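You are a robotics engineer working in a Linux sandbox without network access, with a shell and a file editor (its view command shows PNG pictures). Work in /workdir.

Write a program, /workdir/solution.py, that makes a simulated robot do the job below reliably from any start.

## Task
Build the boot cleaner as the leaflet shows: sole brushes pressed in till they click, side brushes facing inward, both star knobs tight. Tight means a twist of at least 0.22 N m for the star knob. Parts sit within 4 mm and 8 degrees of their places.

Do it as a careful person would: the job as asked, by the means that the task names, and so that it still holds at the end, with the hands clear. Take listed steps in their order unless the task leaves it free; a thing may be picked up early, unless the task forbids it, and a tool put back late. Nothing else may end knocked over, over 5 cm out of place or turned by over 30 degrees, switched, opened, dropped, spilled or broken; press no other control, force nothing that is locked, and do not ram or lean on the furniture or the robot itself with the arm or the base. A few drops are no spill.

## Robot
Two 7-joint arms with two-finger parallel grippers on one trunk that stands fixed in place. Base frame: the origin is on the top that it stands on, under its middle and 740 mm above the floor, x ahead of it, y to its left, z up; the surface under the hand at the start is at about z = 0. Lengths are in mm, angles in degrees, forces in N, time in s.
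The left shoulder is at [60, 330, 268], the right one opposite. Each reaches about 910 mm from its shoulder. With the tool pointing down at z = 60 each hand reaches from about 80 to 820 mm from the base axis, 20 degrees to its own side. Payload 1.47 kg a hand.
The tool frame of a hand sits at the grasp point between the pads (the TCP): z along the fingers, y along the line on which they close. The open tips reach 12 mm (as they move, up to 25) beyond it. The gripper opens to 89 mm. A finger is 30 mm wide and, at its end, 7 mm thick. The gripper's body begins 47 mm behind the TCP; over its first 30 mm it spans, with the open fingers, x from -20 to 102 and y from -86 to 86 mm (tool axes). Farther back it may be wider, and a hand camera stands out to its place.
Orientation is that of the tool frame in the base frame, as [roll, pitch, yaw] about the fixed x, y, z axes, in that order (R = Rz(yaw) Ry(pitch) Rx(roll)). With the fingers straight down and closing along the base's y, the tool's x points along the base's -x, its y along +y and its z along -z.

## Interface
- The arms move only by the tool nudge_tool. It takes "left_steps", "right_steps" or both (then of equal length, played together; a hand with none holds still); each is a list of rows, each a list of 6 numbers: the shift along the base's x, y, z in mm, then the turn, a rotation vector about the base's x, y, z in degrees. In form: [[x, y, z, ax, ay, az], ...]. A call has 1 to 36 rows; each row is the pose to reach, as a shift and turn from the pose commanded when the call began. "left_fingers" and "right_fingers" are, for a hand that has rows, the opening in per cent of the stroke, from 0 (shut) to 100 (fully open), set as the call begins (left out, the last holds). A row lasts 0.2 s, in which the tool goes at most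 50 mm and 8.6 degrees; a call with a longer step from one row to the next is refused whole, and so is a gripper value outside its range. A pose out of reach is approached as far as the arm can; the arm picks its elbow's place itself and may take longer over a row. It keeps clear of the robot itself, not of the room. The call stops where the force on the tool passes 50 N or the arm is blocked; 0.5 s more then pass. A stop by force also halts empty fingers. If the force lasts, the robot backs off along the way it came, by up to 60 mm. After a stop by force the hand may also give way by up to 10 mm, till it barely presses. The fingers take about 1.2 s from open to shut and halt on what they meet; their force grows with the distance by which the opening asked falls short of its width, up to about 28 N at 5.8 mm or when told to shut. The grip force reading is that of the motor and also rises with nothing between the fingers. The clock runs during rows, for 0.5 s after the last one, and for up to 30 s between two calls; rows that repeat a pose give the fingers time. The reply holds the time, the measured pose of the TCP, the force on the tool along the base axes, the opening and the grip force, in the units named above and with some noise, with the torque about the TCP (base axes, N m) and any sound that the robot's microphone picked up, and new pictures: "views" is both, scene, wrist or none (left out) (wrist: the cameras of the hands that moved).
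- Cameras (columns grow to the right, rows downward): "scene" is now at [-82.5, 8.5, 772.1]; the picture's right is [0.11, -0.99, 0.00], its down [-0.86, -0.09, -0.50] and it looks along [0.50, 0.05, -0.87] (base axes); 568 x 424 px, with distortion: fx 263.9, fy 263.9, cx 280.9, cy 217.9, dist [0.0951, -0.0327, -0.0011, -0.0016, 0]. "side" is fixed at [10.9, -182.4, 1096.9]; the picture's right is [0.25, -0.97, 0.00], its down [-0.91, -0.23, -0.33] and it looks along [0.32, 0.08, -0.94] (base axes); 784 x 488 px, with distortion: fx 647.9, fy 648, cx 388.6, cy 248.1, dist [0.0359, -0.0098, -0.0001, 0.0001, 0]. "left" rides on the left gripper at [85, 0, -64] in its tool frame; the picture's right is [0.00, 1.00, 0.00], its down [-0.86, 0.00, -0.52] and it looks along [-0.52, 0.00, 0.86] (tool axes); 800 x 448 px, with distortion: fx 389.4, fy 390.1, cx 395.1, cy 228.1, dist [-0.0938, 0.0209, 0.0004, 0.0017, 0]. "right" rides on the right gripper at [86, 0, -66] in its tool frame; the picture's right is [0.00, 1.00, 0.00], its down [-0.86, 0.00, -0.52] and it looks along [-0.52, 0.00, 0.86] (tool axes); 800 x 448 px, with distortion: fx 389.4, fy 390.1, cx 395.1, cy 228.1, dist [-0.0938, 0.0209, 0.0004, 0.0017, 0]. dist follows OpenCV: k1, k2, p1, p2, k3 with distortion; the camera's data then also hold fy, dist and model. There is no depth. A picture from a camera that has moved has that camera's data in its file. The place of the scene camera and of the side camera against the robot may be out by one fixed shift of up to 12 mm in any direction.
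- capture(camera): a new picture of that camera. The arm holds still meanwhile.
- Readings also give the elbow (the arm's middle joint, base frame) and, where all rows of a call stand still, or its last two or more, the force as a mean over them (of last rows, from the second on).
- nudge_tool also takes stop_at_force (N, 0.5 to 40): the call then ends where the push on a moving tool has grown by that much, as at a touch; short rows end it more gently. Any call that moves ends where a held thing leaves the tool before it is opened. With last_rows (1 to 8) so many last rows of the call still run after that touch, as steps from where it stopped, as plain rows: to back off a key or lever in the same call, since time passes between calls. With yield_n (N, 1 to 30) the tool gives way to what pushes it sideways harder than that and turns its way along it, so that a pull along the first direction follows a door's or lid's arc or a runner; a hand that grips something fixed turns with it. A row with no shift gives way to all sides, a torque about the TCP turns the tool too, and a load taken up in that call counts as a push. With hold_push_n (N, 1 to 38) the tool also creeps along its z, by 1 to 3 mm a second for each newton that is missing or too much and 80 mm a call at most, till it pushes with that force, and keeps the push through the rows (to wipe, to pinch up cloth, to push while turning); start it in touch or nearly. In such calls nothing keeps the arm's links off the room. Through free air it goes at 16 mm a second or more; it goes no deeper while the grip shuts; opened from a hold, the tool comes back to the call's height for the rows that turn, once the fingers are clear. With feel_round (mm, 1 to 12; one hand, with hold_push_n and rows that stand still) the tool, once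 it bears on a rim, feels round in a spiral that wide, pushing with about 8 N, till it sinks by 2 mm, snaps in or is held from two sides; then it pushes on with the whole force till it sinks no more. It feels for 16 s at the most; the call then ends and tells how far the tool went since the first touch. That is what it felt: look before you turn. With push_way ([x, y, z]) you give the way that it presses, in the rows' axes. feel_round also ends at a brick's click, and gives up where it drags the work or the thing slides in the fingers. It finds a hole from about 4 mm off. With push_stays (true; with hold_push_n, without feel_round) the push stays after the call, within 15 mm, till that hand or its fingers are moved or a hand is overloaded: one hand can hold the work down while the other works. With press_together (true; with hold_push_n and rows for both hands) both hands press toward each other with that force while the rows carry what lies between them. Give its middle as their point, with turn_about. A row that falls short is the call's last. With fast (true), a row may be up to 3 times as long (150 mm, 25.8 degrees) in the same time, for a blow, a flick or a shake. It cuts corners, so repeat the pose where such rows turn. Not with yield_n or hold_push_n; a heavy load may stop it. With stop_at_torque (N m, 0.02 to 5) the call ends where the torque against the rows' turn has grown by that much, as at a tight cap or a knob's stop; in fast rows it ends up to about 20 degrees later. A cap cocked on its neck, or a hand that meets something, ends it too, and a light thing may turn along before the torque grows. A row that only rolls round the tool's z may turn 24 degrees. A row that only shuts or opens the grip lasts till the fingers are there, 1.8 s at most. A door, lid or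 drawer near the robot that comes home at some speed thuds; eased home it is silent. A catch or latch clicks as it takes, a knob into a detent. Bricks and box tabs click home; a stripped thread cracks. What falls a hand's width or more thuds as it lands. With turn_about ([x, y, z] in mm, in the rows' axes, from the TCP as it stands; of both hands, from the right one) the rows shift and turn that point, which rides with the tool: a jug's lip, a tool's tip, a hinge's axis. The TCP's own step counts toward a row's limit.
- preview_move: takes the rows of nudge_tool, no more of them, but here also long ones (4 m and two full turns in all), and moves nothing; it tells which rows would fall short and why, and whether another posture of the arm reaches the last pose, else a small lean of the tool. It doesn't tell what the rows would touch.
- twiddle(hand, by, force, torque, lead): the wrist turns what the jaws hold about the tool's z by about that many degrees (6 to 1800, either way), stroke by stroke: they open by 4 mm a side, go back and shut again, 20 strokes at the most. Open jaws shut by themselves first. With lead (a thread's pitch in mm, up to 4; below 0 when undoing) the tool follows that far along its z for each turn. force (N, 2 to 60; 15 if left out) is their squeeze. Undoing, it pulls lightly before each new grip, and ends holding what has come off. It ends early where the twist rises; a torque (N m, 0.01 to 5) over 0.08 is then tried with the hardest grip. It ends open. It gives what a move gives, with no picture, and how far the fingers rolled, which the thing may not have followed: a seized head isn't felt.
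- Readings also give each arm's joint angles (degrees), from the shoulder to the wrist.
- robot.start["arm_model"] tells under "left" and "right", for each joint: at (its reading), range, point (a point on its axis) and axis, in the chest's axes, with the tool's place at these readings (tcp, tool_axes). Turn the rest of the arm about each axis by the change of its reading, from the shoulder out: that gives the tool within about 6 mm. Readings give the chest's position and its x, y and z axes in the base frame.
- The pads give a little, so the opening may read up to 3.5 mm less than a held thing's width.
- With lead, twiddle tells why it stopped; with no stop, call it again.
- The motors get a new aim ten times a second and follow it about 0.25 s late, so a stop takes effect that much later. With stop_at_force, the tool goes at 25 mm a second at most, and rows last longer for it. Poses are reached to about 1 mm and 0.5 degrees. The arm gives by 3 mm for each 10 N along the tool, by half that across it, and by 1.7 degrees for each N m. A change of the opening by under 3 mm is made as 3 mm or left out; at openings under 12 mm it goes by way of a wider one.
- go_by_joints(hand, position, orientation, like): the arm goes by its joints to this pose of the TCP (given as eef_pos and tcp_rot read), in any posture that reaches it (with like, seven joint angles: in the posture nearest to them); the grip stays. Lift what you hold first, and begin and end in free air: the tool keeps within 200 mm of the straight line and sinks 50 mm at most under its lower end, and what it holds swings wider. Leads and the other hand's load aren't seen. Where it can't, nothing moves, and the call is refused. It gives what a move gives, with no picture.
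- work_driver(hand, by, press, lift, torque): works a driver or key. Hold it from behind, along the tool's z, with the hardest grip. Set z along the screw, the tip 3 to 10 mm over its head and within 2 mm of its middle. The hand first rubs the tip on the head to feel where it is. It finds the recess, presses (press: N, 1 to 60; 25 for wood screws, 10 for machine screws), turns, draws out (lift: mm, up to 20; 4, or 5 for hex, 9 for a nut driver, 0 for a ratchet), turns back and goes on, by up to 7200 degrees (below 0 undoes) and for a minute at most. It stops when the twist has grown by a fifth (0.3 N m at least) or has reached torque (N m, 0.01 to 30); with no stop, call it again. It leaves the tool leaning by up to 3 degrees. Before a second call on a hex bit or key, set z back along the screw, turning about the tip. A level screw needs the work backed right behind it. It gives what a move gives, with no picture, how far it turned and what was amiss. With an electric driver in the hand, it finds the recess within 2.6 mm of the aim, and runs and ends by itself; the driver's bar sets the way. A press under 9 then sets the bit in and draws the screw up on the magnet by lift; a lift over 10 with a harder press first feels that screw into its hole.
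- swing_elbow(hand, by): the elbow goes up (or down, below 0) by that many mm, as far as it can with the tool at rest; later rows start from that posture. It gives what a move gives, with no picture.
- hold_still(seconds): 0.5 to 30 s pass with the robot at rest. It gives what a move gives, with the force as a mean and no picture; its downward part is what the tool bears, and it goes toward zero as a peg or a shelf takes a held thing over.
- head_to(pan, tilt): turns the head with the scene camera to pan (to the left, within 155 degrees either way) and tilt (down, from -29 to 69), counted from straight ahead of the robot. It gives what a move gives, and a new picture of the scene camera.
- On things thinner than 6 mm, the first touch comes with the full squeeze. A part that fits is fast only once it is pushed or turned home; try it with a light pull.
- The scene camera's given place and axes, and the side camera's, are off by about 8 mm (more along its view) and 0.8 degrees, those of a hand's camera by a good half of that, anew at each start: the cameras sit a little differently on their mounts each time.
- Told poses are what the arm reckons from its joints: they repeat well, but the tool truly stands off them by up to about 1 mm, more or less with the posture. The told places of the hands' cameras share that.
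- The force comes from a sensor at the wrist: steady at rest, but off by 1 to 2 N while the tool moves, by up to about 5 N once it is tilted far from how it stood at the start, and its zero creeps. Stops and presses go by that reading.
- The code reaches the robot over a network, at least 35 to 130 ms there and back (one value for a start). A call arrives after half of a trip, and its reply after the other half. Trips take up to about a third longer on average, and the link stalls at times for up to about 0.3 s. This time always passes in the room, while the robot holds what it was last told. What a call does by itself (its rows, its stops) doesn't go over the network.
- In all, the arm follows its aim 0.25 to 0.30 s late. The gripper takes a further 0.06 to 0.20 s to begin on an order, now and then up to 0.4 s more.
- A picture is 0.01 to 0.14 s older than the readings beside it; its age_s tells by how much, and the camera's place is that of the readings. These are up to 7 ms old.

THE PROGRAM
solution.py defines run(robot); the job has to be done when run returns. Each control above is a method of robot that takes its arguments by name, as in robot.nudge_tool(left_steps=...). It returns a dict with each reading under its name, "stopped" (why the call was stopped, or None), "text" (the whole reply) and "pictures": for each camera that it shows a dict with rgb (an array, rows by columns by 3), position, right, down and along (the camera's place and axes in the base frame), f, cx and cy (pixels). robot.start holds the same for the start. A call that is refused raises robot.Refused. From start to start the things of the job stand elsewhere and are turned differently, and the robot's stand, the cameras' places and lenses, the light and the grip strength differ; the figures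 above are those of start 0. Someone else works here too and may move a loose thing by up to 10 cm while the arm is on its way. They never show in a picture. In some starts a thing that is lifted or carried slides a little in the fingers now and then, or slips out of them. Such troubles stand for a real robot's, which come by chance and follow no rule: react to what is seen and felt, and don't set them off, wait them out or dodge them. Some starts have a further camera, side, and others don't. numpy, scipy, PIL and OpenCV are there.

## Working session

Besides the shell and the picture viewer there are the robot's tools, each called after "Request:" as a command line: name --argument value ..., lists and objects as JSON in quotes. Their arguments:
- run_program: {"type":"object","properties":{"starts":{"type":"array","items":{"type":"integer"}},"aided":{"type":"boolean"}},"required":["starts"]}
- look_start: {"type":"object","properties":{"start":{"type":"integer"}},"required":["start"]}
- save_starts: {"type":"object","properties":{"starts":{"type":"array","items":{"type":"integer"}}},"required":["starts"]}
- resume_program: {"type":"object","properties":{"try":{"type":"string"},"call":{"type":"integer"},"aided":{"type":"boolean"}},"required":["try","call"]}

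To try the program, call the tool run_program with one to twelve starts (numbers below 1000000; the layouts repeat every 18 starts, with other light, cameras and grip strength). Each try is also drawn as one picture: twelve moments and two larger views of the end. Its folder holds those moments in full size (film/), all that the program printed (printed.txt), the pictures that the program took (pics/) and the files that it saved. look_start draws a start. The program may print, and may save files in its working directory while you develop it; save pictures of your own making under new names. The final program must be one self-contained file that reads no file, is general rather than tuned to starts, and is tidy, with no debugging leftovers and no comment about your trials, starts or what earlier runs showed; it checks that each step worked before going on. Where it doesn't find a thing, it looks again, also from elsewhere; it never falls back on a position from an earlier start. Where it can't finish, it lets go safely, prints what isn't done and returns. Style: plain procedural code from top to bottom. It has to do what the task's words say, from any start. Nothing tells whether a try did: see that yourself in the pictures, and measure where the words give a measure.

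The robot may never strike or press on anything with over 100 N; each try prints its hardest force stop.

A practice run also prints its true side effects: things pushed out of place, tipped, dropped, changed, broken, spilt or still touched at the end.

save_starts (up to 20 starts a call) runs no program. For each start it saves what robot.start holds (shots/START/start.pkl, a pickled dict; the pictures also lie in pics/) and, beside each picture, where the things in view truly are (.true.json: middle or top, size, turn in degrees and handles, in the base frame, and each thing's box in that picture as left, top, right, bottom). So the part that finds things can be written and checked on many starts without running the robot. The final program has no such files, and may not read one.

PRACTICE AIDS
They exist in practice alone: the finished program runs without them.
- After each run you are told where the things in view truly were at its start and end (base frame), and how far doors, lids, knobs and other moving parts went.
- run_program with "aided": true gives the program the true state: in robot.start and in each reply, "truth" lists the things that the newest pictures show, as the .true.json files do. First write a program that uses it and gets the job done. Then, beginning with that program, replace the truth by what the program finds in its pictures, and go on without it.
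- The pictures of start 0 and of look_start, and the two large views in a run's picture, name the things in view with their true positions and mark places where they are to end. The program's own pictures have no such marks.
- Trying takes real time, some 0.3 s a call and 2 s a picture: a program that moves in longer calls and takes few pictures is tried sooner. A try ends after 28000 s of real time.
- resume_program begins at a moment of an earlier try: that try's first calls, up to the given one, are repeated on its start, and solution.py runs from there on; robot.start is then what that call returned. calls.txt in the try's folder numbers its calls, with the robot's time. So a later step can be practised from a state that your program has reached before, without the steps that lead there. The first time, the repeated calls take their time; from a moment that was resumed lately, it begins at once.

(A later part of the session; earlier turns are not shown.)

```bash
cd /workdir; cat > lib0.py <<'EOF'
import numpy as np, cv2, pickle
from scipy.spatial.transform import Rotation as Rot

def rot_of(rpy): return Rot.from_euler('xyz', rpy, degrees=True).as_matrix()
def rz(a): return Rot.from_euler('z', a, degrees=True).as_matrix()
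DOWN = np.array([[-1.,0,0],[0,1,0],[0,0,-1]])
def tool(yaw=0, lean=0):
    return rz(yaw) @ DOWN @ Rot.from_euler('y', lean, degrees=True).as_matrix()
class S: last=None
def pose(hand):
    return np.array(S.last[hand+'_eef_pos']), rot_of(S.last[hand+'_tcp_rot'])
def go(robot, hand, p, R, fingers=None, views='none', step=45, **kw):
    p0,R0 = pose(hand)
    d = np.array(p,float)-p0
    rv = Rot.from_matrix(R@R0.T).as_rotvec(degrees=True)
    n = max(1,int(np.ceil(max(np.linalg.norm(d)/step, np.linalg.norm(rv)/8))))
    rows=[[*(d*(i+1)/n),*(rv*(i+1)/n)] for i in range(n)]
    rows=[[float(x) for x in r] for r in rows]
    a={hand+'_steps':rows[:35]+[rows[:35][-1]],'views':views}
    if fingers is not None: a[hand+'_fingers']=fingers
    S.last=robot.nudge_tool(**a,**kw)
    print(hand,'go',np.round(p,1),'->',S.last[hand+'_eef_pos'],S.last[hand+'_tcp_rot'],S.last[hand+'_joint angles'],S.last['stopped'])
    return S.last
EOF
cat lib0.py > solution.py; cat >> solution.py <<'EOF'
def run(robot):
    S.last=robot.start
    r=go(robot,'right',[440,-327,290],tool(0,0),views='wrist')
    print(r['text'])
    print(r.keys())
    for y in (-430,-327,-230):
        go(robot,'right',[490,y,270],tool(0,-25),views='wrist')
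    for y in (-230,-327,-430):
        go(robot,'right',[455,y,150],tool(0,-25),views='wrist')
    go(robot,'right',[440,-327,290],tool(0,0))
    go(robot,'left',[373,59,220],tool(0,30),views='wrist')
    go(robot,'left',[373,59,160],tool(0,0),views='wrist')
    go(robot,'left',[373,59,160],tool(-90,0),views='wrist')
    go(robot,'left',[373,59,160],tool(-170,0),views='wrist')
    r=robot.capture(camera='scene'); print(r['text'])
EOF
python3 -c "
from lib0 import *
print(tool(0,-25)@np.array([-0.52,0,.86]), tool(0,30)@np.array([-0.52,0,.86]))"
```

```text
[ 0.83473175  0.         -0.5596632 ] [ 0.02033321  0.         -1.00478185]
```

Request:
run_program --starts '[0]'

```text
start 0: the program ran to its end; ended at 20 s after 13 calls; force stops 0; side effects: none; picture: runs/002_start0/film.png
truly, at the start (base frame, mm): boot cleaner foot middle [373.0, 59.0, 55.0], turned -94.0 degrees; side brush middle [650.0, 74.0, 43.0], turned 7.0 degrees; rain cover middle [318.0, -249.0, 8.0], turned -86.0 degrees; side brush middle [339.0, -177.0, 43.0], turned -90.0 degrees; rain cover middle [157.0, -6.0, 8.0], turned 61.0 degrees; mud bar middle [546.0, 21.0, 29.0], turned -92.0 degrees; sole brush middle [307.0, 291.0, 19.0], turned -80.0 degrees; sole brush middle [450.0, 451.0, 19.0], turned -13.0 degrees; sole brush middle [250.0, -342.0, 19.0], turned 70.0 degrees; star knob middle [595.0, 213.0, 12.0], turned 60.0 degrees; star knob middle [180.0, -148.0, 12.0], turned -79.0 degrees; boot cleaner leaflet middle [574.0, -327.0, 133.0], turned -90.0 degrees; slotted rest middle [546.0, 21.0, 9.0], turned -92.0 degrees
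truly, at the end (base frame, mm): boot cleaner foot middle [373.0, 59.0, 55.0], turned -94.0 degrees; side brush middle [650.0, 74.0, 43.0], turned 7.0 degrees; rain cover middle [318.0, -249.0, 8.0], turned -86.0 degrees; side brush middle [339.0, -177.0, 43.0], turned -90.0 degrees; rain cover middle [157.0, -6.0, 8.0], turned 61.0 degrees; mud bar middle [546.0, 21.0, 29.0], turned -92.0 degrees; sole brush middle [307.0, 291.0, 19.0], turned -80.0 degrees; sole brush middle [450.0, 451.0, 19.0], turned -13.0 degrees; sole brush middle [250.0, -342.0, 19.0], turned 70.0 degrees; star knob middle [595.0, 213.0, 12.0], turned 60.0 degrees; star knob middle [180.0, -148.0, 12.0], turned -79.0 degrees; slotted rest middle [546.0, 21.0, 9.0], turned -92.0 degrees; boot cleaner leaflet middle [574.0, -327.0, 133.0], turned -90.0 degrees
[0.1, 0.0, 0.0]
left_ft_torque: [0.0, 0.01, 0.0]
left_opening: 88.8
left_finger_force: 0.1
left_joint angles: [42.5, -17.4, 4.3, 109.0, 1.4, 88.4, -133.4]
left_elbow: [30.0, 353.0, 563.2]
right_eef_pos: [439.7, -327.4, 289.3]
right_tcp_rot: [-179.8, 0.1, -179.8]
right_wrist_force: [0.3, 0.5, -0.3]
right_ft_torque: [-0.06, 0.04, 0.0]
right_opening: 88.8
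right_finger_force: 0.0
right_joint angles: [74.6, -42.0, -55.3, 123.9, -33.8, 84.4, -148.9]
right_elbow: [55.1, -509.0, 506.0]
right joints allow a turn about the tool's z of: [350.0, -60.0]
chest position: [0.1, 0.1, 268.0]
chest axes: [[1.0, 0.0, 0.0], [0.0, 1.0, 0.0], [0.0, 0.0, 1.0]]
head pan, tilt: [6.3, 60.0]
dict_keys(['stopped', 'text', 'clock', 'left_eef_pos', 'left_tcp_rot', 'left_wrist_force', 'left_ft_torque', 'left_opening', 'left_finger_force', 'left_joint angles', 'left_elbow', 'right_eef_pos', 'right_tcp_rot', 'right_wrist_force', 'right_ft_torque', 'right_opening', 'right_finger_force', 'right_joint angles', 'right_elbow', "right joints allow a turn about the tool's z of", 'chest position', 'chest axes', 'head pan, tilt', 'pictures'])
right go [ 490 -430  270] -> [489.8, -429.5, 270.6] [179.7, 24.9, 179.9] [60.4, -56.9, -59.8, 136.7, -57.7, 61.1, -152.7] None
right go [ 490 -327  270] -> [490.4, -326.2, 270.0] [179.9, 24.9, 179.9] [67.3, -49.7, -54.4, 139.6, -55.6, 58.3, -138.9] None
right go [ 490 -230  270] -> [490.1, -230.6, 269.6] [179.9, 25.0, 179.9] [76.7, -39.8, -51.7, 137.7, -52.2, 55.4, -127.7] None
right go [ 455 -230  150] -> [454.8, -229.9, 149.7] [-179.6, 25.0, -179.8] [74.4, -32.2, -61.0, 152.7, -67.1, 35.9, -114.6] None
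right go [ 455 -327  150] -> [455.0, -327.7, 150.3] [179.7, 25.1, 179.9] [61.3, -43.5, -66.0, 155.3, -70.9, 38.1, -130.2] None
right go [ 455 -430  150] -> [455.2, -429.8, 150.3] [-179.8, 25.1, -180.0] [52.4, -50.3, -73.3, 152.3, -71.0, 40.1, -148.3] None
right go [ 440 -327  290] -> [440.0, -326.9, 290.3] [179.9, 0.1, 179.8] [70.8, -38.9, -53.9, 124.1, -30.7, 82.4, -151.3] None
left go [373  59 220] -> [372.8, 59.4, 219.4] [-180.0, -30.3, -180.0] [36.1, 10.4, -4.7, 105.6, 16.0, 90.6, -152.4] None
left go [373  59 160] -> [373.2, 58.2, 160.6] [-179.9, 0.3, -179.8] [40.9, -5.6, 0.1, 135.0, -0.2, 50.4, -138.7] None
left go [373  59 160] -> [372.6, 59.3, 159.8] [-180.0, 0.1, 89.6] [145.9, -94.0, -66.4, 127.6, -78.3, 110.9, -175.5] None
left go [373  59 160] -> [372.6, 59.5, 160.1] [-180.0, 0.2, 88.6] [151.1, -104.2, -61.0, 127.2, -84.0, 121.3, -175.1] None
taken
```

```bash
cd /workdir; ls -R runs/002_start0 | head -80; cat runs/002_start0/calls.txt; python3 -c "
import cv2,glob,numpy as np
fs=sorted(glob.glob('runs/002_start0/pics/*right.png'))
print(fs)
ims=[cv2.imread(f)[::-1,::-1] for f in fs[-6:]]
cv2.imwrite('my/leaf.png',np.vstack([np.hstack([ims[2],ims[0]]),np.hstack([ims[3],ims[5]])]))
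"
```

```text
runs/002_start0:
calls.txt
film
film.png
pics
printed.txt
solution.py

runs/002_start0/film:
00_0s.png
01_0s.png
02_6s.png
03_6s.png
04_12s.png
05_12s.png
06_19s.png
07_19s.png
08_20s.png
09_20s.png
10_20s.png
11_20s.png

runs/002_start0/pics:
000_left.json
000_left.png
000_right.json
000_right.png
000_scene.json
000_scene.png
000_side.json
000_side.png
001_right.json
001_right.png
002_right.json
002_right.png
003_right.json
003_right.png
004_right.json
004_right.png
006_right.json
006_right.png
007_right.json
007_right.png
008_right.json
008_right.png
011_left.json
011_left.png
012_left.json
012_left.png
013_left.json
013_left.png
015_left.json
015_left.png
016_scene.json
016_scene.png
1 1.4 s nudge_tool
2 3.1 s nudge_tool
3 4.5 s nudge_tool
4 5.9 s nudge_tool
5 7.3 s nudge_tool
6 8.7 s nudge_tool
7 10.3 s nudge_tool
8 11.9 s nudge_tool
9 13.6 s nudge_tool
10 15.2 s nudge_tool
11 18.8 s nudge_tool
12 19.6 s nudge_tool
13 19.7 s capture
['runs/002_start0/pics/000_right.png', 'runs/002_start0/pics/001_right.png', 'runs/002_start0/pics/002_right.png', 'runs/002_start0/pics/003_right.png', 'runs/002_start0/pics/004_right.png', 'runs/002_start0/pics/006_right.png', 'runs/002_start0/pics/007_right.png', 'runs/002_start0/pics/008_right.png']
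```

View /workdir/my/leaf.png

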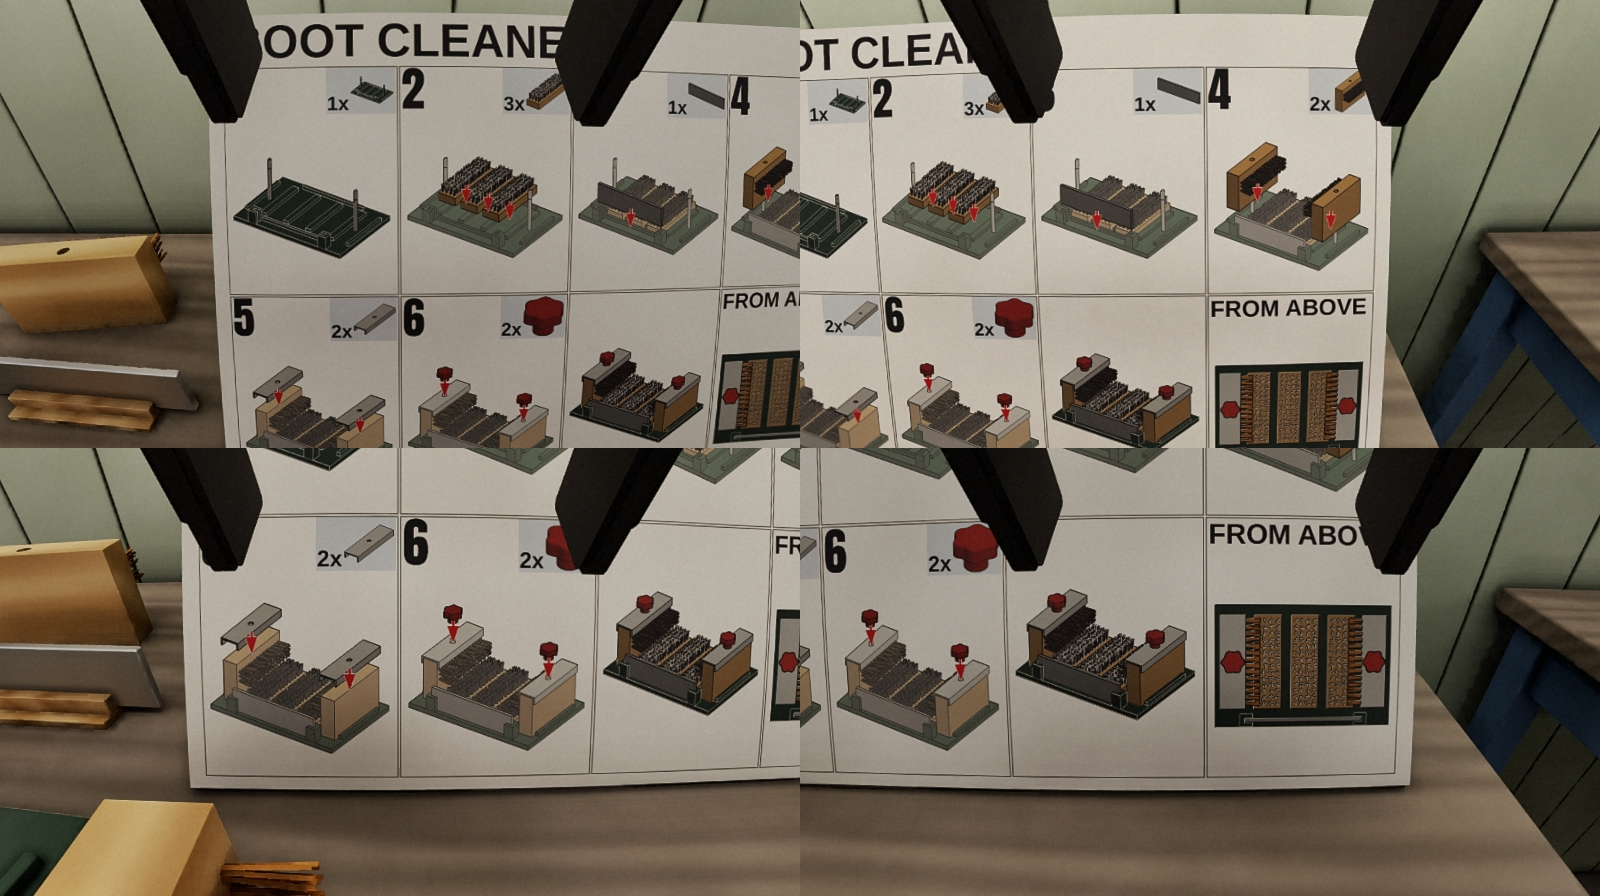

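```bash
cd /workdir; python3 -c "
import cv2,glob,numpy as np
fs=sorted(glob.glob('runs/002_start0/pics/*left.png'))
ims=[cv2.imread(f)[::-1,::-1] for f in fs[-4:]]
g=lambda im:(255*(im/255.)**0.6).astype(np.uint8)
ims=[g(i) for i in ims]
cv2.imwrite('my/a.png',np.vstack([np.hstack(ims[:2]),np.hstack(ims[2:])]))
im=cv2.imread('runs/002_start0/pics/006_right.png')[::-1,::-1]
im2=cv2.imread('runs/002_start0/pics/008_right.png')[::-1,::-1]
cv2.imwrite('my/b.png',cv2.resize(g(np.hstack([im[60:330,200:400],im2[60:330,200:600]])),None,fx=2.6,fy=2.6,interpolation=cv2.INTER_CUBIC))
"
```

```text
(no output)
```

View /workdir/my/a.png

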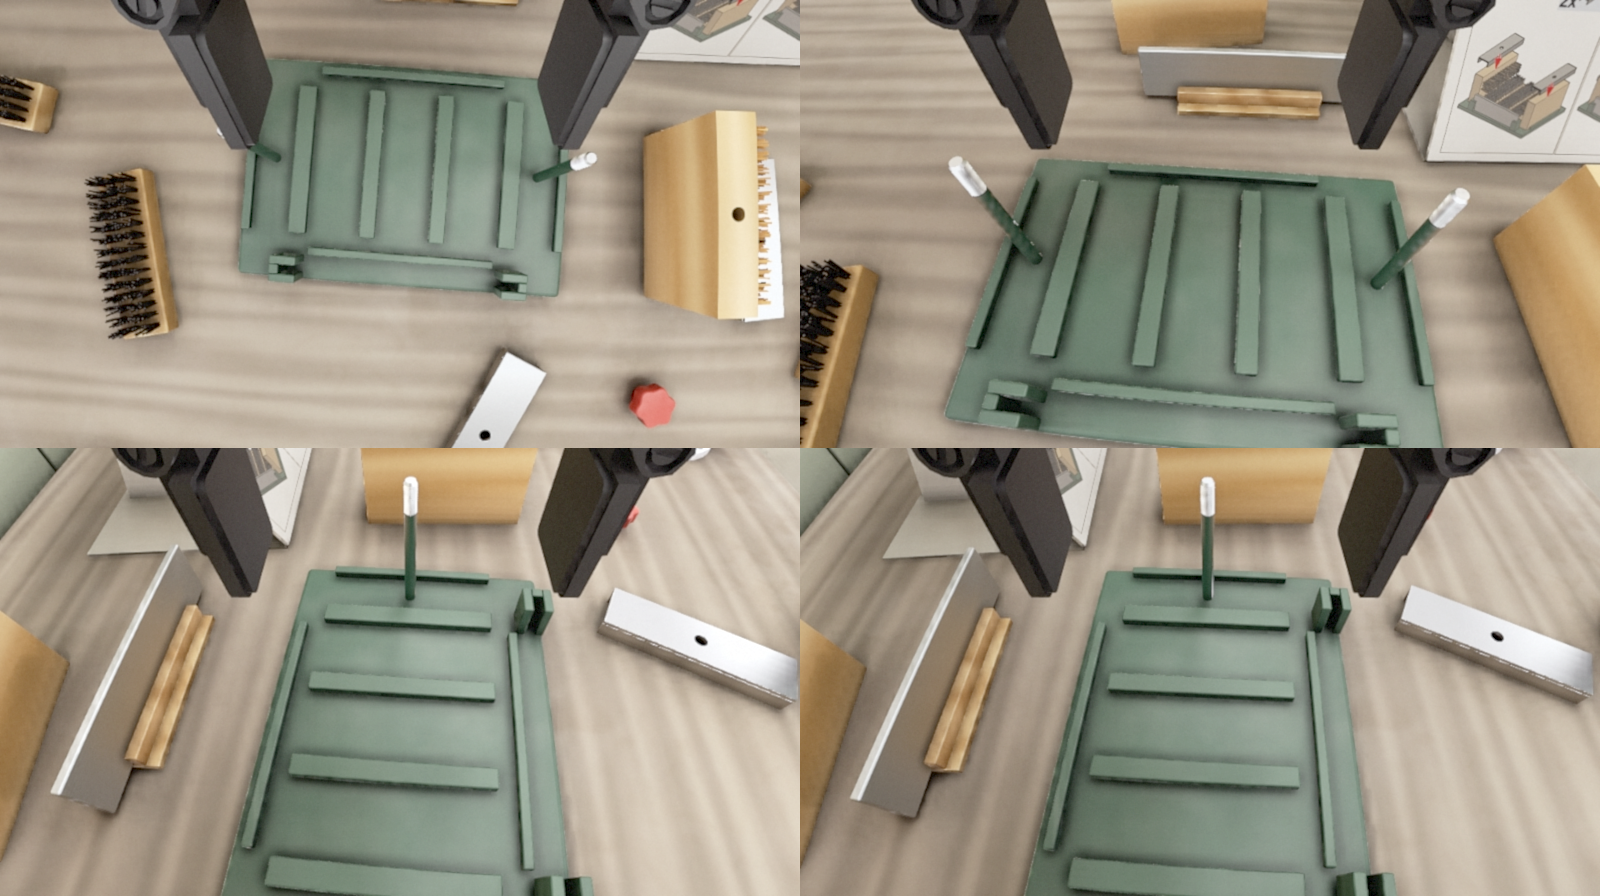

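View /workdir/my/b.png

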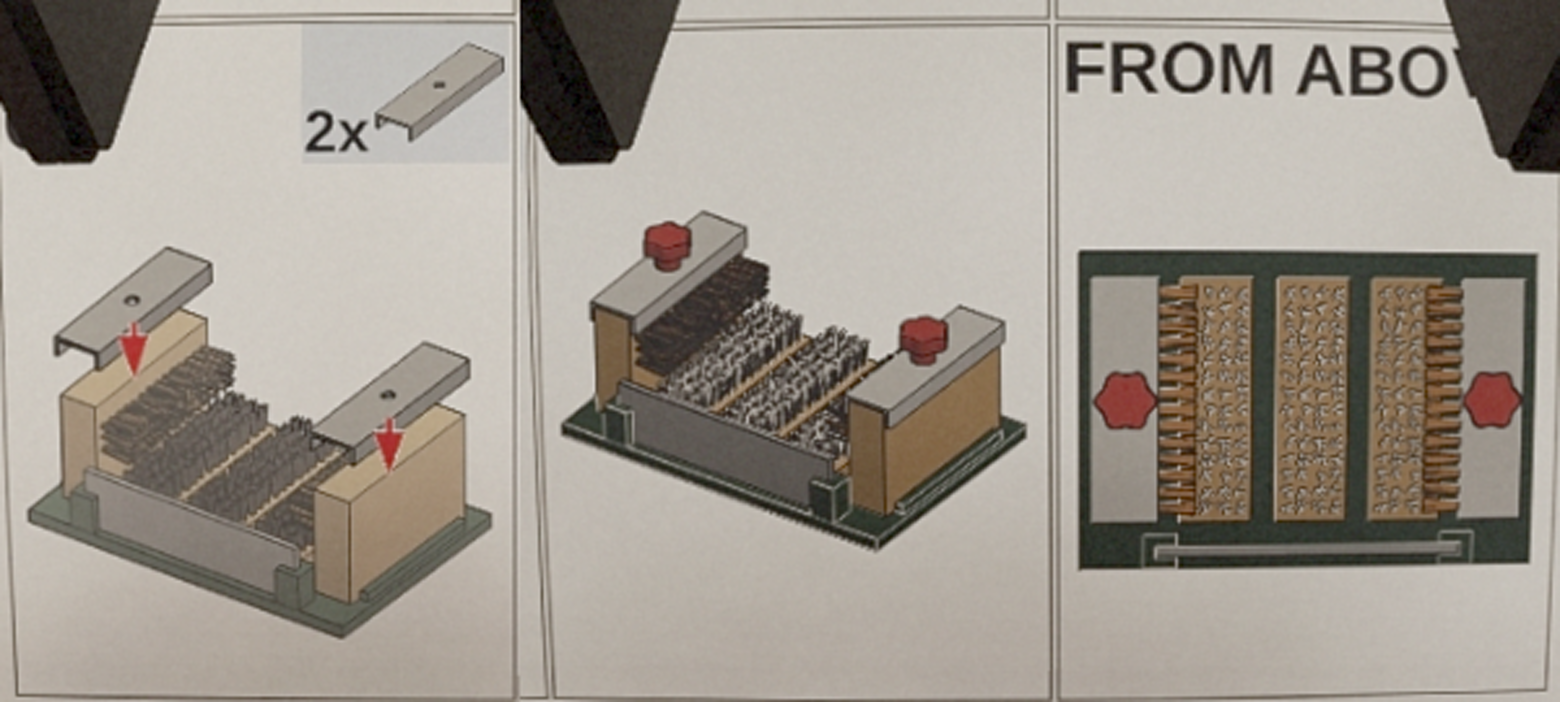

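```bash
cd /workdir; cat > kin.py <<'EOF'
import numpy as np
from scipy.spatial.transform import Rotation as Rot
class Arm:
    def __init__(s, m, chest):
        s.at=np.array(m['at']); s.range=np.array(m['range']); s.point=np.array(m['point'])+chest
        s.axis=np.array(m['axis']); s.axis/=np.linalg.norm(s.axis,axis=1)[:,None]
        s.tcp=np.array(m['tcp'])+chest; s.R=np.array(m['tool_axes']).T
    def fk(s,q):
        R=np.eye(3); t=np.zeros(3); pts=[];axs=[]
        for i in range(7):
            pts.append(R@s.point[i]+t); axs.append(R@s.axis[i])
            Ri=Rot.from_rotvec(s.axis[i]*np.radians(q[i]-s.at[i])).as_matrix()
            t=t+R@(s.point[i]-Ri@s.point[i]); R=R@Ri
        return R@s.tcp+t, R@s.R, np.array(pts), np.array(axs)
EOF
python3 -c "
import pickle,numpy as np
from kin import *
np.set_printoptions(precision=2,suppress=True)
for i in range(18):
    s=pickle.load(open(f'shots/{i}/start.pkl','rb'))
    print(i,s['left_joint angles'],s['left_elbow'],s['right_joint angles'],s['right_elbow'])
s=pickle.load(open(f'shots/0/start.pkl','rb'))
for h in ('left','right'):
    a=Arm(s['arm_model'][h],np.array(s['chest position']))
    for x in a.fk(np.zeros(7)): print(x)
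print(a.fk([52.4, -50.3, -73.3, 152.3, -71.0, 40.1, -148.3])[0])
"
```

```text
0 [42.6, -17.4, 4.3, 109.0, 1.4, 88.4, -133.4] [30.0, 353.0, 563.2] [72.8, -45.6, -39.7, 123.9, -27.5, 93.8, -139.5] [39.0, -513.0, 502.1]
1 [41.2, -17.4, 5.2, 107.3, 1.5, 90.1, -133.8] [28.0, 351.1, 563.0] [78.4, -34.5, -44.9, 120.7, -23.7, 85.6, -139.0] [69.0, -470.1, 530.1]
2 [62.2, -6.3, -7.6, 96.5, -1.0, 89.8, -125.4] [75.0, 315.9, 564.9] [-69.1, -20.1, 42.6, 112.2, 13.6, 83.0, 150.0] [70.0, -256.9, 556.0]
3 [59.4, -43.6, -43.6, 129.9, -28.6, 85.3, -152.6] [2.0, 498.8, 506.0] [24.3, 4.9, 13.4, 91.6, -1.1, 83.6, -142.3] [124.0, -287.9, 556.0]
4 [60.6, -43.0, -43.2, 129.5, -27.9, 85.4, -151.3] [7.2, 497.0, 508.1] [22.5, 17.9, 18.4, 82.3, -5.6, 80.7, -139.1] [181.1, -262.0, 531.9]
5 [46.1, -11.2, -6.3, 116.1, -1.3, 75.0, -139.7] [60.0, 338.2, 565.9] [63.7, -38.9, -24.7, 119.6, -15.2, 96.3, -137.6] [14.9, -471.0, 526.1]
6 [56.6, -43.5, -31.1, 124.3, -20.9, 94.4, -148.7] [-10.0, 486.1, 511.8] [39.1, -12.6, -0.7, 114.4, -0.2, 78.3, -141.5] [50.0, -339.1, 565.0]
7 [39.4, 7.1, 12.3, 93.1, -1.6, 79.9, -128.2] [120.0, 266.0, 551.9] [-58.8, -26.7, 20.5, 119.1, 9.2, 86.4, 138.9] [29.9, -245.1, 552.0]
8 [-43.9, -35.6, 21.9, 133.1, 12.7, 80.8, 152.2] [-21.1, 225.0, 534.9] [45.4, 5.0, 4.3, 94.2, -0.4, 80.8, -130.3] [112.1, -271.9, 555.0]
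9 [43.4, 3.5, 5.3, 97.3, -0.3, 79.2, -131.2] [108.0, 277.9, 556.9] [-65.1, -22.5, 36.3, 123.7, 13.6, 75.2, 145.5] [57.0, -251.1, 555.1]
10 [33.2, -10.4, 6.1, 115.1, 1.2, 75.1, -141.1] [55.8, 325.9, 566.1] [-52.6, -43.9, 33.8, 130.7, 22.7, 88.1, 152.3] [-20.9, -176.0, 509.2]
11 [39.9, -12.8, -13.6, 119.3, -3.1, 73.2, -152.4] [56.0, 348.9, 565.0] [81.1, -31.8, -48.3, 123.3, -23.7, 80.0, -138.1] [79.2, -458.9, 534.8]
12 [39.8, -12.7, -1.4, 110.5, -0.3, 82.2, -141.5] [51.1, 339.0, 565.2] [61.4, -43.9, -24.0, 125.9, -16.5, 95.2, -137.9] [-2.0, -488.1, 511.9]
13 [77.6, -48.1, -54.0, 125.1, -37.1, 88.3, -144.0] [59.0, 532.2, 487.0] [36.3, -7.7, 4.8, 107.9, 0.7, 79.6, -139.2] [67.0, -319.0, 565.0]
14 [51.4, -20.3, -14.1, 113.1, -4.9, 86.6, -141.6] [36.0, 380.0, 560.9] [79.1, -33.4, -47.7, 125.8, -24.5, 79.1, -138.5] [73.1, -467.0, 532.0]
15 [57.1, -19.6, -18.3, 113.4, -6.1, 85.3, -139.8] [46.1, 381.9, 560.9] [76.1, -38.8, -44.0, 125.1, -25.9, 85.4, -138.7] [57.9, -488.0, 520.0]
16 [47.0, -13.9, -8.2, 113.1, -1.8, 80.5, -140.7] [51.9, 350.2, 564.9] [77.9, -35.9, -45.2, 123.3, -24.9, 84.3, -138.7] [66.9, -476.9, 526.9]
17 [83.1, -43.3, -45.3, 120.3, -29.3, 92.6, -134.8] [75.9, 507.1, 506.8] [84.5, -18.2, -51.5, 118.2, -14.7, 73.9, -141.3] [95.2, -394.2, 556.9]
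[ -40.95  330.11 1150.22]
[[-1. -0. -0.]
 [ 0. -1. -0.]
 [-0. -0.  1.]]
[[  60.1   330.1   268.  ]
 [  60.1   330.1   268.  ]
 [  60.1   330.1   561.08]
 [ 112.63  330.09  561.03]
 [  35.11  330.08  903.43]
 [  35.11  330.08  903.43]
 [ -40.95  330.11 1000.42]]
[[ 0.  0. -1.]
 [-0.  1.  0.]
 [ 0.  0. -1.]
 [ 0.  1. -0.]
 [ 0.  0. -1.]
 [-0.  1.  0.]
 [ 0.  0. -1.]]
[ -40.96 -330.02 1150.33]
[[-1.  0. -0.]
 [-0. -1. -0.]
 [-0. -0.  1.]]
[[  60.1  -329.9   268.  ]
 [  60.1  -329.9   268.  ]
 [  60.11 -329.93  561.06]
 [ 112.59 -329.94  561.04]
 [  35.11 -329.89  903.58]
 [  35.11 -329.89  903.58]
 [ -40.86 -329.96 1000.53]]
[[ 0.  0.  1.]
 [-0.  1.  0.]
 [ 0.  0.  1.]
 [ 0.  1.  0.]
 [-0. -0.  1.]
 [ 0.  1.  0.]
 [-0. -0.  1.]]
[ 455.11 -429.76  150.04]
```

```bash
cd /workdir; cat > lib0.py <<'EOF'
import numpy as np, cv2, pickle
from scipy.spatial.transform import Rotation as Rot
np.set_printoptions(precision=1,suppress=True,linewidth=200)
def rot_of(rpy): return Rot.from_euler('xyz', rpy, degrees=True).as_matrix()
def rpy_of(R): return [float(x) for x in Rot.from_matrix(R).as_euler('xyz', degrees=True)]
def rz(a): return Rot.from_euler('z', a, degrees=True).as_matrix()
DOWN = np.array([[-1.,0,0],[0,1,0],[0,0,-1]])
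def tool(yaw=0, lean=0, roll=0):
    return rz(yaw) @ DOWN @ Rot.from_euler('y', lean, degrees=True).as_matrix()@ Rot.from_euler('x', roll, degrees=True).as_matrix()
class S:
    last=None; shots=[]; quiet=False
def pose(hand):
    return np.array(S.last[hand+'_eef_pos']), rot_of(S.last[hand+'_tcp_rot'])
def show(hand,tag=''):
    r=S.last
    extra=[l for l in r['text'].split('\n') if not l.startswith(('left','right','chest','head','clock'))]
    print(hand[0],tag,r[hand+'_eef_pos'],r[hand+'_tcp_rot'],'q',[int(x) for x in r[hand+'_joint angles']],'F',r[hand+'_wrist_force'],'T',r[hand+'_ft_torque'],'o',r[hand+'_opening'],r[hand+'_finger_force'],r['stopped'] or '',extra or '')
def go(robot, hand, p, R, fingers=None, views='none', step=45, via=0, tag='', **kw):
    p0,R0 = pose(hand)
    d = np.array(p,float)-p0
    rv = Rot.from_matrix(R@R0.T).as_rotvec(degrees=True)
    n = max(1,int(np.ceil(max(np.linalg.norm(d)/step, np.linalg.norm(rv)/8))))
    n=min(n,35)
    rows=[[*(d*(i+1)/n),*(rv*(i+1)/n)] for i in range(n)]
    rows=[[float(x) for x in r] for r in rows]
    a={hand+'_steps':rows+[rows[-1]],'views':views}
    if fingers is not None: a[hand+'_fingers']=fingers
    S.last=robot.nudge_tool(**a,**kw)
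    if not S.quiet: show(hand,tag)
    if views!='none': keep(hand,tag)
    return S.last
def keep(hand,tag):
    for c,p in S.last['pictures'].items():
        S.shots.append(dict(cam=c,tag=tag,pic=p,pose={h:pose(h) for h in ('left','right')},opening={h:S.last[h+'_opening'] for h in ('left','right')}))
def snap(robot,cam,tag):
    r=robot.capture(camera=cam)
    S.shots.append(dict(cam=cam,tag=tag,pic=r['pictures'][cam],pose={h:pose(h) for h in ('left','right')},opening={h:S.last[h+'_opening'] for h in ('left','right')}))
def grip(robot,hand,mm,views='none',tag='grip'):
    S.last=robot.nudge_tool(**{hand+'_steps':[[0]*6]*3,hand+'_fingers':min(100,mm/88.8*100),'views':views})
    show(hand,tag)
    if views!='none': keep(hand,tag)
def save(): pickle.dump(S.shots,open('shots.pkl','wb'))
def jgo(robot,hand,p,R,q7=None):
    sh=np.array([60,330 if hand=='left' else -330]); sg=-1 if hand=='left' else 1
    az=np.degrees(np.arctan2(p[1]-sh[1],p[0]-sh[0]))
    yaw=np.degrees(np.arctan2(-R[1,0],-R[0,0]))
    q7=(sg*(az-yaw)+180+180)%360-180
    like=[sg*az,0,0,100,0,80,q7]
    S.last=robot.go_by_joints(hand=hand,position=[float(x) for x in p],orientation=rpy_of(R),like=[float(x) for x in like])
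    show(hand,'jgo like '+str(np.round(like)))
EOF
cat lib0.py > solution.py; cat >> solution.py <<'EOF'
def aim(robot,hand,c,yaw,dist,lean=0,tag=''):
    R=tool(yaw,lean)
    d=R@np.array([-0.52,0,0.855]); 
    cam=np.array(c,float)-dist*d
    p=cam-R@np.array([85,0,-64.])
    go(robot,hand,p,R,views='wrist',tag=tag)
def run(robot):
    S.last=robot.start
    jgo(robot,'right',[250,-520,330],tool(-130))
    jgo(robot,'left',[330,100,300],tool(0))
    for yaw in (0,45,90,135,180,225,270):
        aim(robot,'left',[373,59,10],yaw,270,0,'foot%d'%yaw)
    go(robot,'left',[373,59,200],tool(270))
    for yaw in (270,180,90,0):
        aim(robot,'left',[373,59,10],yaw,260,20,'footb%d'%yaw)
    # small corrections
    for i in range(3): go(robot,'left',[373,59,200],tool(0),tag='corr')
    for i in range(3): go(robot,'left',[372,59.5,200],tool(0),tag='corr')
    go(robot,'left',[420,300,200],tool(90))
    for o in (88.8,70,50,42,36,30,20,6,0):
        grip(robot,'left',o,views='wrist',tag='open%d'%o)
        go(robot,'left',[420,300,32],tool(90))
        go(robot,'left',[420,300,0],tool(90),step=2,stop_at_force=4,tag='touch')
        go(robot,'left',[420,300,60],tool(90))
    go(robot,'left',[420,300,200],tool(90),fingers=100)
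    save()
EOF
```

```text
(no output)
```

Request:
run_program --starts '[0]'

```text
start 0: the program ran to its end; ended at 91 s after 58 calls; force stops 1, the hardest at 82 N; side effects: none; picture: runs/003_start0/film.png
truly, at the start (base frame, mm): boot cleaner foot middle [373.0, 59.0, 55.0], turned -94.0 degrees; side brush middle [650.0, 74.0, 43.0], turned 7.0 degrees; rain cover middle [318.0, -249.0, 8.0], turned -86.0 degrees; side brush middle [339.0, -177.0, 43.0], turned -90.0 degrees; rain cover middle [157.0, -6.0, 8.0], turned 61.0 degrees; mud bar middle [546.0, 21.0, 29.0], turned -92.0 degrees; sole brush middle [307.0, 291.0, 19.0], turned -80.0 degrees; sole brush middle [450.0, 451.0, 19.0], turned -13.0 degrees; sole brush middle [250.0, -342.0, 19.0], turned 70.0 degrees; star knob middle [595.0, 213.0, 12.0], turned 60.0 degrees; star knob middle [180.0, -148.0, 12.0], turned -79.0 degrees; boot cleaner leaflet middle [574.0, -327.0, 133.0], turned -90.0 degrees; slotted rest middle [546.0, 21.0, 9.0], turned -92.0 degrees
truly, at the end (base frame, mm): boot cleaner foot middle [373.0, 59.0, 55.0], turned -94.0 degrees; side brush middle [650.0, 74.0, 43.0], turned 7.0 degrees; rain cover middle [318.0, -249.0, 8.0], turned -86.0 degrees; side brush middle [339.0, -177.0, 43.0], turned -90.0 degrees; rain cover middle [157.0, -6.0, 8.0], turned 61.0 degrees; mud bar middle [546.0, 21.0, 29.0], turned -92.0 degrees; sole brush middle [309.0, 290.0, 19.0], turned -80.0 degrees; sole brush middle [450.0, 451.0, 19.0], turned -13.0 degrees; sole brush middle [250.0, -342.0, 19.0], turned 70.0 degrees; star knob middle [595.0, 213.0, 12.0], turned 60.0 degrees; star knob middle [180.0, -148.0, 12.0], turned -79.0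 degrees; slotted rest middle [546.0, 21.0, 9.0], turned -92.0 degrees; boot cleaner leaflet middle [574.0, -327.0, 133.0], turned -90.0 degrees
ommanded pose now lies on the row's line, as far along as the tool got"]
l  [418.5, 299.2, 59.6] [179.9, -0.1, -90.1] q [83, -8, -80, 150, -16, 31, -73] F [-0.1, -0.2, -0.2] T [0.03, -0.02, -0.01] o 19.9 0.1  ['stops so far: 1, the hardest at 82 N']
l open6 [419.5, 299.2, 59.4] [-180.0, -0.1, -90.1] q [84, -8, -81, 150, -16, 31, -73] F [0.0, -0.2, -0.2] T [0.03, -0.01, -0.01] o 6.0 0.1  ['stops so far: 1, the hardest at 82 N']
l  [420.1, 300.0, 32.2] [179.9, -0.1, -90.1] q [112, -11, -111, 150, -23, 27, -68] F [0.1, -0.1, 0.0] T [0.02, 0.02, 0.0] o 6.0 0.0  ['stops so far: 1, the hardest at 82 N']
l touch [419.4, 299.8, 24.4] [179.9, -0.1, -90.1] q [116, -13, -115, 150, -27, 26, -65] F [-0.1, 0.0, 0.3] T [0.04, -0.03, 0.01] o 6.0 0.1 stopped in row 6 (left hand): the force on the tool changed by as much as was asked; the commanded pose now lies on the row's line, as far along as the tool got ['stops so far: 1, the hardest at 82 N', "stopped in row 6 (left hand): the force on the tool changed by as much as was asked; the commanded pose now lies on the row's line, as far along as the tool got"]
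l  [419.6, 300.1, 60.1] [-179.9, 0.0, -90.0] q [83, -8, -80, 150, -16, 31, -73] F [-0.3, -0.3, -0.5] T [0.05, -0.06, 0.0] o 6.0 0.1  ['stops so far: 1, the hardest at 82 N']
l open0 [419.6, 300.1, 60.0] [-179.9, 0.0, -90.0] q [83, -8, -80, 150, -16, 31, -73] F [0.1, -0.4, -0.5] T [0.05, 0.01, 0.0] o 0.0 22.9  ['stops so far: 1, the hardest at 82 N']
l  [420.3, 299.6, 31.4] [-179.9, 0.0, -90.0] q [115, -10, -114, 150, -21, 26, -69] F [0.0, -0.3, -0.1] T [0.06, 0.0, 0.0] o 0.0 22.8  ['stops so far: 1, the hardest at 82 N']
l touch [421.3, 300.4, 24.0] [-179.9, 0.0, -90.0] q [118, -12, -118, 150, -26, 25, -66] F [-0.1, -0.2, 0.3] T [0.06, -0.05, -0.01] o 0.0 22.4 stopped in row 6 (left hand): the force on the tool changed by as much as was asked; the commanded pose now lies on the row's line, as far along as the tool got ['stops so far: 1, the hardest at 82 N', "stopped in row 6 (left hand): the force on the tool changed by as much as was asked; the commanded pose now lies on the row's line, as far along as the tool got"]
l  [419.2, 300.4, 60.0] [179.9, 0.0, -90.0] q [84, -9, -82, 150, -18, 32, -71] F [-0.1, -0.3, -0.6] T [0.05, -0.02, -0.01] o 0.0 22.8  ['stops so far: 1, the hardest at 82 N']
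l  [419.7, 299.7, 199.7] [-180.0, 0.2, -90.0] q [62, -32, -51, 139, -27, 64, -61] F [-0.1, -0.5, -0.7] T [0.08, -0.02, -0.01] o 88.8 0.2  ['stops so far: 1, the hardest at 82 N']
```

```bash
cd /workdir; cut -c1-215 runs/003_start0/printed.txt | sed "s/\['stops.*//" | head -52; ls runs/003_start0
```

```text
r jgo like [-45.   0.   0. 100.   0.  80. -95.] [250.3, -520.2, 329.7] [-179.9, 0.0, 49.8] q [-42, -41, -1, 135, -1, 86, -93] F [-0.1, -0.1, 0.1] T [0.02, -0.01, 0.0] o 88.8 0.0  
l jgo like [  40.    0.    0.  100.    0.   80. -140.] [330.4, 100.4, 299.9] [179.9, 0.0, 179.9] q [53, -24, -10, 128, -4, 75, -135] F [0.1, -0.2, 0.0] T [0.03, 0.0, 0.01] o 88.8 0.0  
l foot0 [316.8, 58.6, 177.2] [180.0, -0.1, -180.0] q [54, -14, -8, 141, -2, 53, -131] F [0.0, 0.1, 0.1] T [-0.02, 0.0, -0.01] o 88.8 0.1  
l foot45 [333.8, 19.8, 176.7] [-180.0, 0.1, -135.0] q [51, -7, -2, 133, 0, 53, -86] F [0.0, 0.2, -0.3] T [-0.03, 0.01, -0.01] o 88.8 0.1  
l foot90 [373.5, 3.9, 177.0] [180.0, 0.0, -90.0] q [47, 0, -1, 125, 0, 54, -43] F [-0.1, 0.2, 0.0] T [-0.03, -0.01, 0.0] o 88.8 0.0  
l foot135 [411.9, 19.3, 176.7] [179.9, 0.2, -44.9] q [45, 3, -3, 121, 0, 55, -3] F [-0.2, 0.1, 0.1] T [-0.02, -0.03, 0.0] o 88.8 0.0  
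l foot180 [428.3, 59.9, 177.3] [-179.8, -0.1, 0.1] q [42, 1, -6, 124, 0, 54, 36] F [-0.1, 0.0, 0.1] T [0.01, -0.02, 0.01] o 88.8 0.1  
l foot225 [412.7, 97.3, 176.1] [180.0, 0.0, 44.9] q [39, -5, -6, 131, 0, 53, 78] F [-0.2, 0.0, 0.0] T [0.02, -0.02, 0.0] o 88.8 0.0  
l foot270 [372.8, 114.9, 177.2] [179.8, 0.0, 90.1] q [39, -13, -5, 140, -1, 53, 126] F [-0.1, 0.0, -0.2] T [0.0, -0.02, 0.0] o 88.8 0.1  
l  [372.9, 58.5, 200.0] [-179.7, 0.0, 89.7] q [42, -8, -1, 130, 0, 57, 130] F [-0.2, 0.0, -0.1] T [0.01, -0.03, -0.01] o 88.8 0.0  
l footb270 [373.0, 52.0, 176.1] [179.9, -20.2, 90.1] q [44, 5, 4, 118, -14, 72, 145] F [-0.2, 0.1, 0.1] T [-0.02, -0.02, 0.0] o 88.8 0.1  
l footb180 [365.7, 59.0, 175.2] [179.9, -20.0, 0.0] q [50, -16, -3, 147, -25, 37, 65] F [-0.2, 0.1, 0.1] T [-0.02, -0.03, 0.0] o 88.8 0.1  
l footb90 [373.6, 66.7, 176.6] [-179.8, -19.9, -89.8] q [84, -23, -50, 146, -2, 37, -53] F [-0.3, 0.0, -0.1] T [0.0, -0.06, 0.02] o 88.8 0.1  
l footb0 [380.1, 59.0, 175.9] [179.6, -20.2, -179.8] q [142, -28, -99, 116, -14, 74, -128] F [-0.1, -0.2, -0.1] T [0.03, 0.0, -0.02] o 88.8 0.0  
l corr [372.4, 58.2, 199.2] [-179.8, 0.4, 179.7] q [111, -22, -64, 130, -23, 61, -120] F [0.0, -0.1, -0.2] T [0.02, -0.01, 0.0] o 88.8 0.1  
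l corr [373.6, 59.3, 200.4] [179.7, -0.2, -179.8] q [111, -21, -65, 129, -22, 61, -120] F [0.0, -0.1, -0.2] T [0.01, -0.01, 0.0] o 88.8 0.1  
l corr [372.6, 59.2, 200.2] [-179.8, -0.2, 179.7] q [111, -22, -65, 130, -23, 61, -120] F [0.0, -0.3, 0.0] T [0.05, 0.0, 0.0] o 88.8 0.1  
l corr [372.5, 59.2, 200.1] [-179.9, 0.3, -179.8] q [110, -22, -64, 130, -23, 61, -120] F [-0.1, -0.1, -0.1] T [0.01, -0.03, 0.0] o 88.8 0.0  
l corr [371.6, 60.0, 200.3] [179.7, -0.2, 179.7] q [111, -22, -65, 130, -23, 62, -120] F [0.0, -0.3, -0.2] T [0.04, -0.02, 0.0] o 88.8 0.0  
l corr [371.7, 59.0, 199.3] [-179.8, -0.2, -179.8] q [111, -22, -65, 130, -23, 61, -120] F [0.0, -0.3, -0.1] T [0.05, 0.0, 0.0] o 88.8 0.0  
l  [419.8, 300.4, 200.5] [180.0, 0.1, -90.0] q [64, -33, -53, 139, -29, 65, -60] F [-0.1, -0.5, -0.1] T [0.07, -0.02, 0.0] o 88.8 0.0  
l open88 [419.8, 300.1, 200.5] [180.0, 0.1, -90.1] q [64, -33, -53, 139, -29, 65, -60] F [0.0, -0.4, 0.0] T [0.06, 0.0, 0.0] o 88.8 0.0  
l  [419.8, 299.2, 49.3] [179.1, 0.3, -90.2] q [98, -12, -96, 149, -23, 32, -67] F [0.5, 0.0, 2.3] T [-0.01, 0.1, 0.01] o 88.8 0.2 stopped in row 5 (left hand): the force on the tool passed its limit at 82 N (the rea
l touch [418.9, 298.7, 49.2] [179.0, 0.3, -90.3] q [97, -12, -95, 149, -23, 32, -67] F [-1.2, -0.5, 1.9] T [0.04, 0.11, -0.01] o 88.8 0.4 stopped in row 2 (left hand): the force on the tool changed by as much as was
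l  [420.6, 300.4, 59.4] [-179.9, -0.1, -89.7] q [87, -12, -85, 150, -23, 32, -67] F [-0.2, -0.3, -0.3] T [0.05, -0.04, 0.0] o 88.8 0.2  
l open70 [420.6, 300.3, 59.4] [-179.9, -0.1, -89.7] q [87, -12, -85, 150, -23, 32, -67] F [-0.2, -0.5, -0.1] T [0.08, -0.03, 0.0] o 70.1 0.1  
l  [423.0, 299.0, 44.2] [177.2, -0.1, -90.4] q [107, -13, -105, 147, -23, 34, -68] F [-6.3, 3.1, 38.1] T [0.12, 1.97, -0.13] o 75.6 15.2  
l touch [423.2, 299.2, 42.9] [176.7, 0.1, -90.7] q [109, -14, -106, 146, -24, 34, -67] F [0.4, -0.4, -0.3] T [0.05, -0.01, 0.0] o 67.7 0.1 stopped in row 3 (left hand): the force on the tool changed by as much as wa
l  [420.7, 299.5, 60.4] [-179.6, 0.3, -89.8] q [85, -10, -82, 150, -20, 32, -70] F [-0.2, -0.1, -0.2] T [0.02, -0.04, 0.0] o 70.1 0.0  
l open50 [420.7, 299.5, 60.3] [-179.7, 0.3, -89.8] q [85, -10, -83, 150, -20, 32, -69] F [0.1, -0.3, -0.3] T [0.04, 0.01, 0.0] o 49.9 0.1  
l  [419.5, 299.7, 32.4] [-179.9, -0.2, -89.9] q [111, -11, -110, 150, -23, 27, -67] F [0.2, -0.3, 0.0] T [0.04, 0.03, 0.0] o 49.9 0.0  
l touch [419.8, 300.2, 22.6] [-179.9, -0.1, -89.9] q [116, -14, -116, 150, -29, 26, -63] F [0.0, 0.1, 0.5] T [0.04, 0.0, -0.01] o 49.9 0.1 stopped in row 8 (left hand): the force on the tool changed by as much as wa
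l  [420.4, 300.1, 59.9] [179.9, -0.1, -90.0] q [83, -7, -80, 150, -14, 31, -74] F [-0.1, -0.2, -0.3] T [0.03, -0.01, 0.0] o 49.9 0.1  
l open42 [420.5, 300.1, 59.9] [179.9, -0.1, -90.0] q [83, -7, -80, 150, -14, 31, -74] F [-0.1, -0.4, -0.2] T [0.06, -0.02, 0.0] o 42.0 0.0  
l  [419.4, 299.7, 31.7] [179.9, -0.1, -90.0] q [114, -10, -112, 150, -21, 26, -69] F [0.3, -0.2, -0.1] T [0.05, 0.05, 0.01] o 42.0 0.0  
l touch [420.2, 300.0, 23.6] [179.8, -0.1, -90.0] q [118, -13, -117, 150, -27, 26, -65] F [0.1, -0.1, 0.4] T [0.06, -0.01, 0.0] o 42.0 0.0 stopped in row 7 (left hand): the force on the tool changed by as much as wa
l  [418.8, 299.4, 59.5] [-179.5, 0.1, -90.2] q [82, -8, -79, 151, -17, 31, -72] F [-0.2, -0.2, -0.4] T [0.02, -0.04, 0.0] o 42.0 0.2  
l open36 [418.9, 299.5, 59.5] [-179.5, 0.1, -90.2] q [82, -8, -79, 151, -17, 31, -72] F [-0.1, -0.2, -0.2] T [0.03, -0.02, 0.0] o 36.0 0.0  
l  [420.4, 300.5, 32.2] [179.9, 0.0, -90.2] q [115, -10, -113, 150, -21, 26, -69] F [-0.1, -0.5, 0.0] T [0.07, -0.02, 0.01] o 36.0 0.0  
l touch [421.6, 300.7, 24.2] [179.9, 0.0, -90.2] q [119, -12, -118, 150, -26, 26, -66] F [-0.2, -0.3, 0.1] T [0.06, -0.06, 0.0] o 36.0 0.1 stopped in row 7 (left hand): the force on the tool changed by as much as wa
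l  [418.8, 299.5, 59.5] [179.7, -0.1, -89.7] q [113, 5, -107, 150, 9, 31, -91] F [-0.2, -0.4, -0.2] T [0.06, -0.04, 0.0] o 36.0 0.0  
l open30 [418.6, 299.5, 60.1] [179.7, -0.1, -89.7] q [113, 5, -107, 150, 10, 31, -92] F [0.0, -0.4, -0.2] T [0.07, 0.0, -0.01] o 30.0 0.2  
l  [420.1, 299.6, 31.4] [-179.8, 0.2, -90.1] q [115, -10, -113, 150, -22, 26, -68] F [-0.4, -0.3, 0.1] T [0.05, -0.05, -0.01] o 30.0 0.0  
l touch [421.4, 300.4, 24.6] [-179.8, 0.2, -90.2] q [118, -12, -117, 150, -26, 25, -65] F [-0.2, 0.1, 0.4] T [0.02, -0.04, -0.01] o 30.0 0.1 stopped in row 6 (left hand): the force on the tool changed by as much as 
l  [418.8, 299.6, 59.6] [-180.0, 0.1, -89.6] q [82, -8, -79, 150, -16, 31, -72] F [-0.2, -0.2, -0.2] T [0.03, -0.04, 0.0] o 30.0 0.1  
l open20 [418.8, 299.6, 59.6] [-180.0, 0.1, -89.6] q [82, -8, -80, 150, -16, 31, -72] F [0.1, -0.4, -0.3] T [0.06, 0.0, 0.0] o 19.9 0.1  
l  [420.0, 299.9, 32.3] [179.9, 0.1, -90.1] q [114, -10, -113, 150, -21, 26, -69] F [-0.2, -0.4, 0.0] T [0.06, -0.04, 0.0] o 19.9 0.0  
l touch [421.2, 300.8, 24.9] [180.0, 0.0, -90.1] q [117, -12, -117, 150, -26, 26, -66] F [-0.2, -0.1, 0.3] T [0.06, -0.01, 0.0] o 19.9 0.1 stopped in row 6 (left hand): the force on the tool changed by as much as wa
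l  [418.5, 299.2, 59.6] [179.9, -0.1, -90.1] q [83, -8, -80, 150, -16, 31, -73] F [-0.1, -0.2, -0.2] T [0.03, -0.02, -0.01] o 19.9 0.1  
l open6 [419.5, 299.2, 59.4] [-180.0, -0.1, -90.1] q [84, -8, -81, 150, -16, 31, -73] F [0.0, -0.2, -0.2] T [0.03, -0.01, -0.01] o 6.0 0.1  
l  [420.1, 300.0, 32.2] [179.9, -0.1, -90.1] q [112, -11, -111, 150, -23, 27, -68] F [0.1, -0.1, 0.0] T [0.02, 0.02, 0.0] o 6.0 0.0  
l touch [419.4, 299.8, 24.4] [179.9, -0.1, -90.1] q [116, -13, -115, 150, -27, 26, -65] F [-0.1, 0.0, 0.3] T [0.04, -0.03, 0.01] o 6.0 0.1 stopped in row 6 (left hand): the force on the tool changed by as much as wa
calls.txt
film
film.png
pics
printed.txt
shots.pkl
solution.py
```

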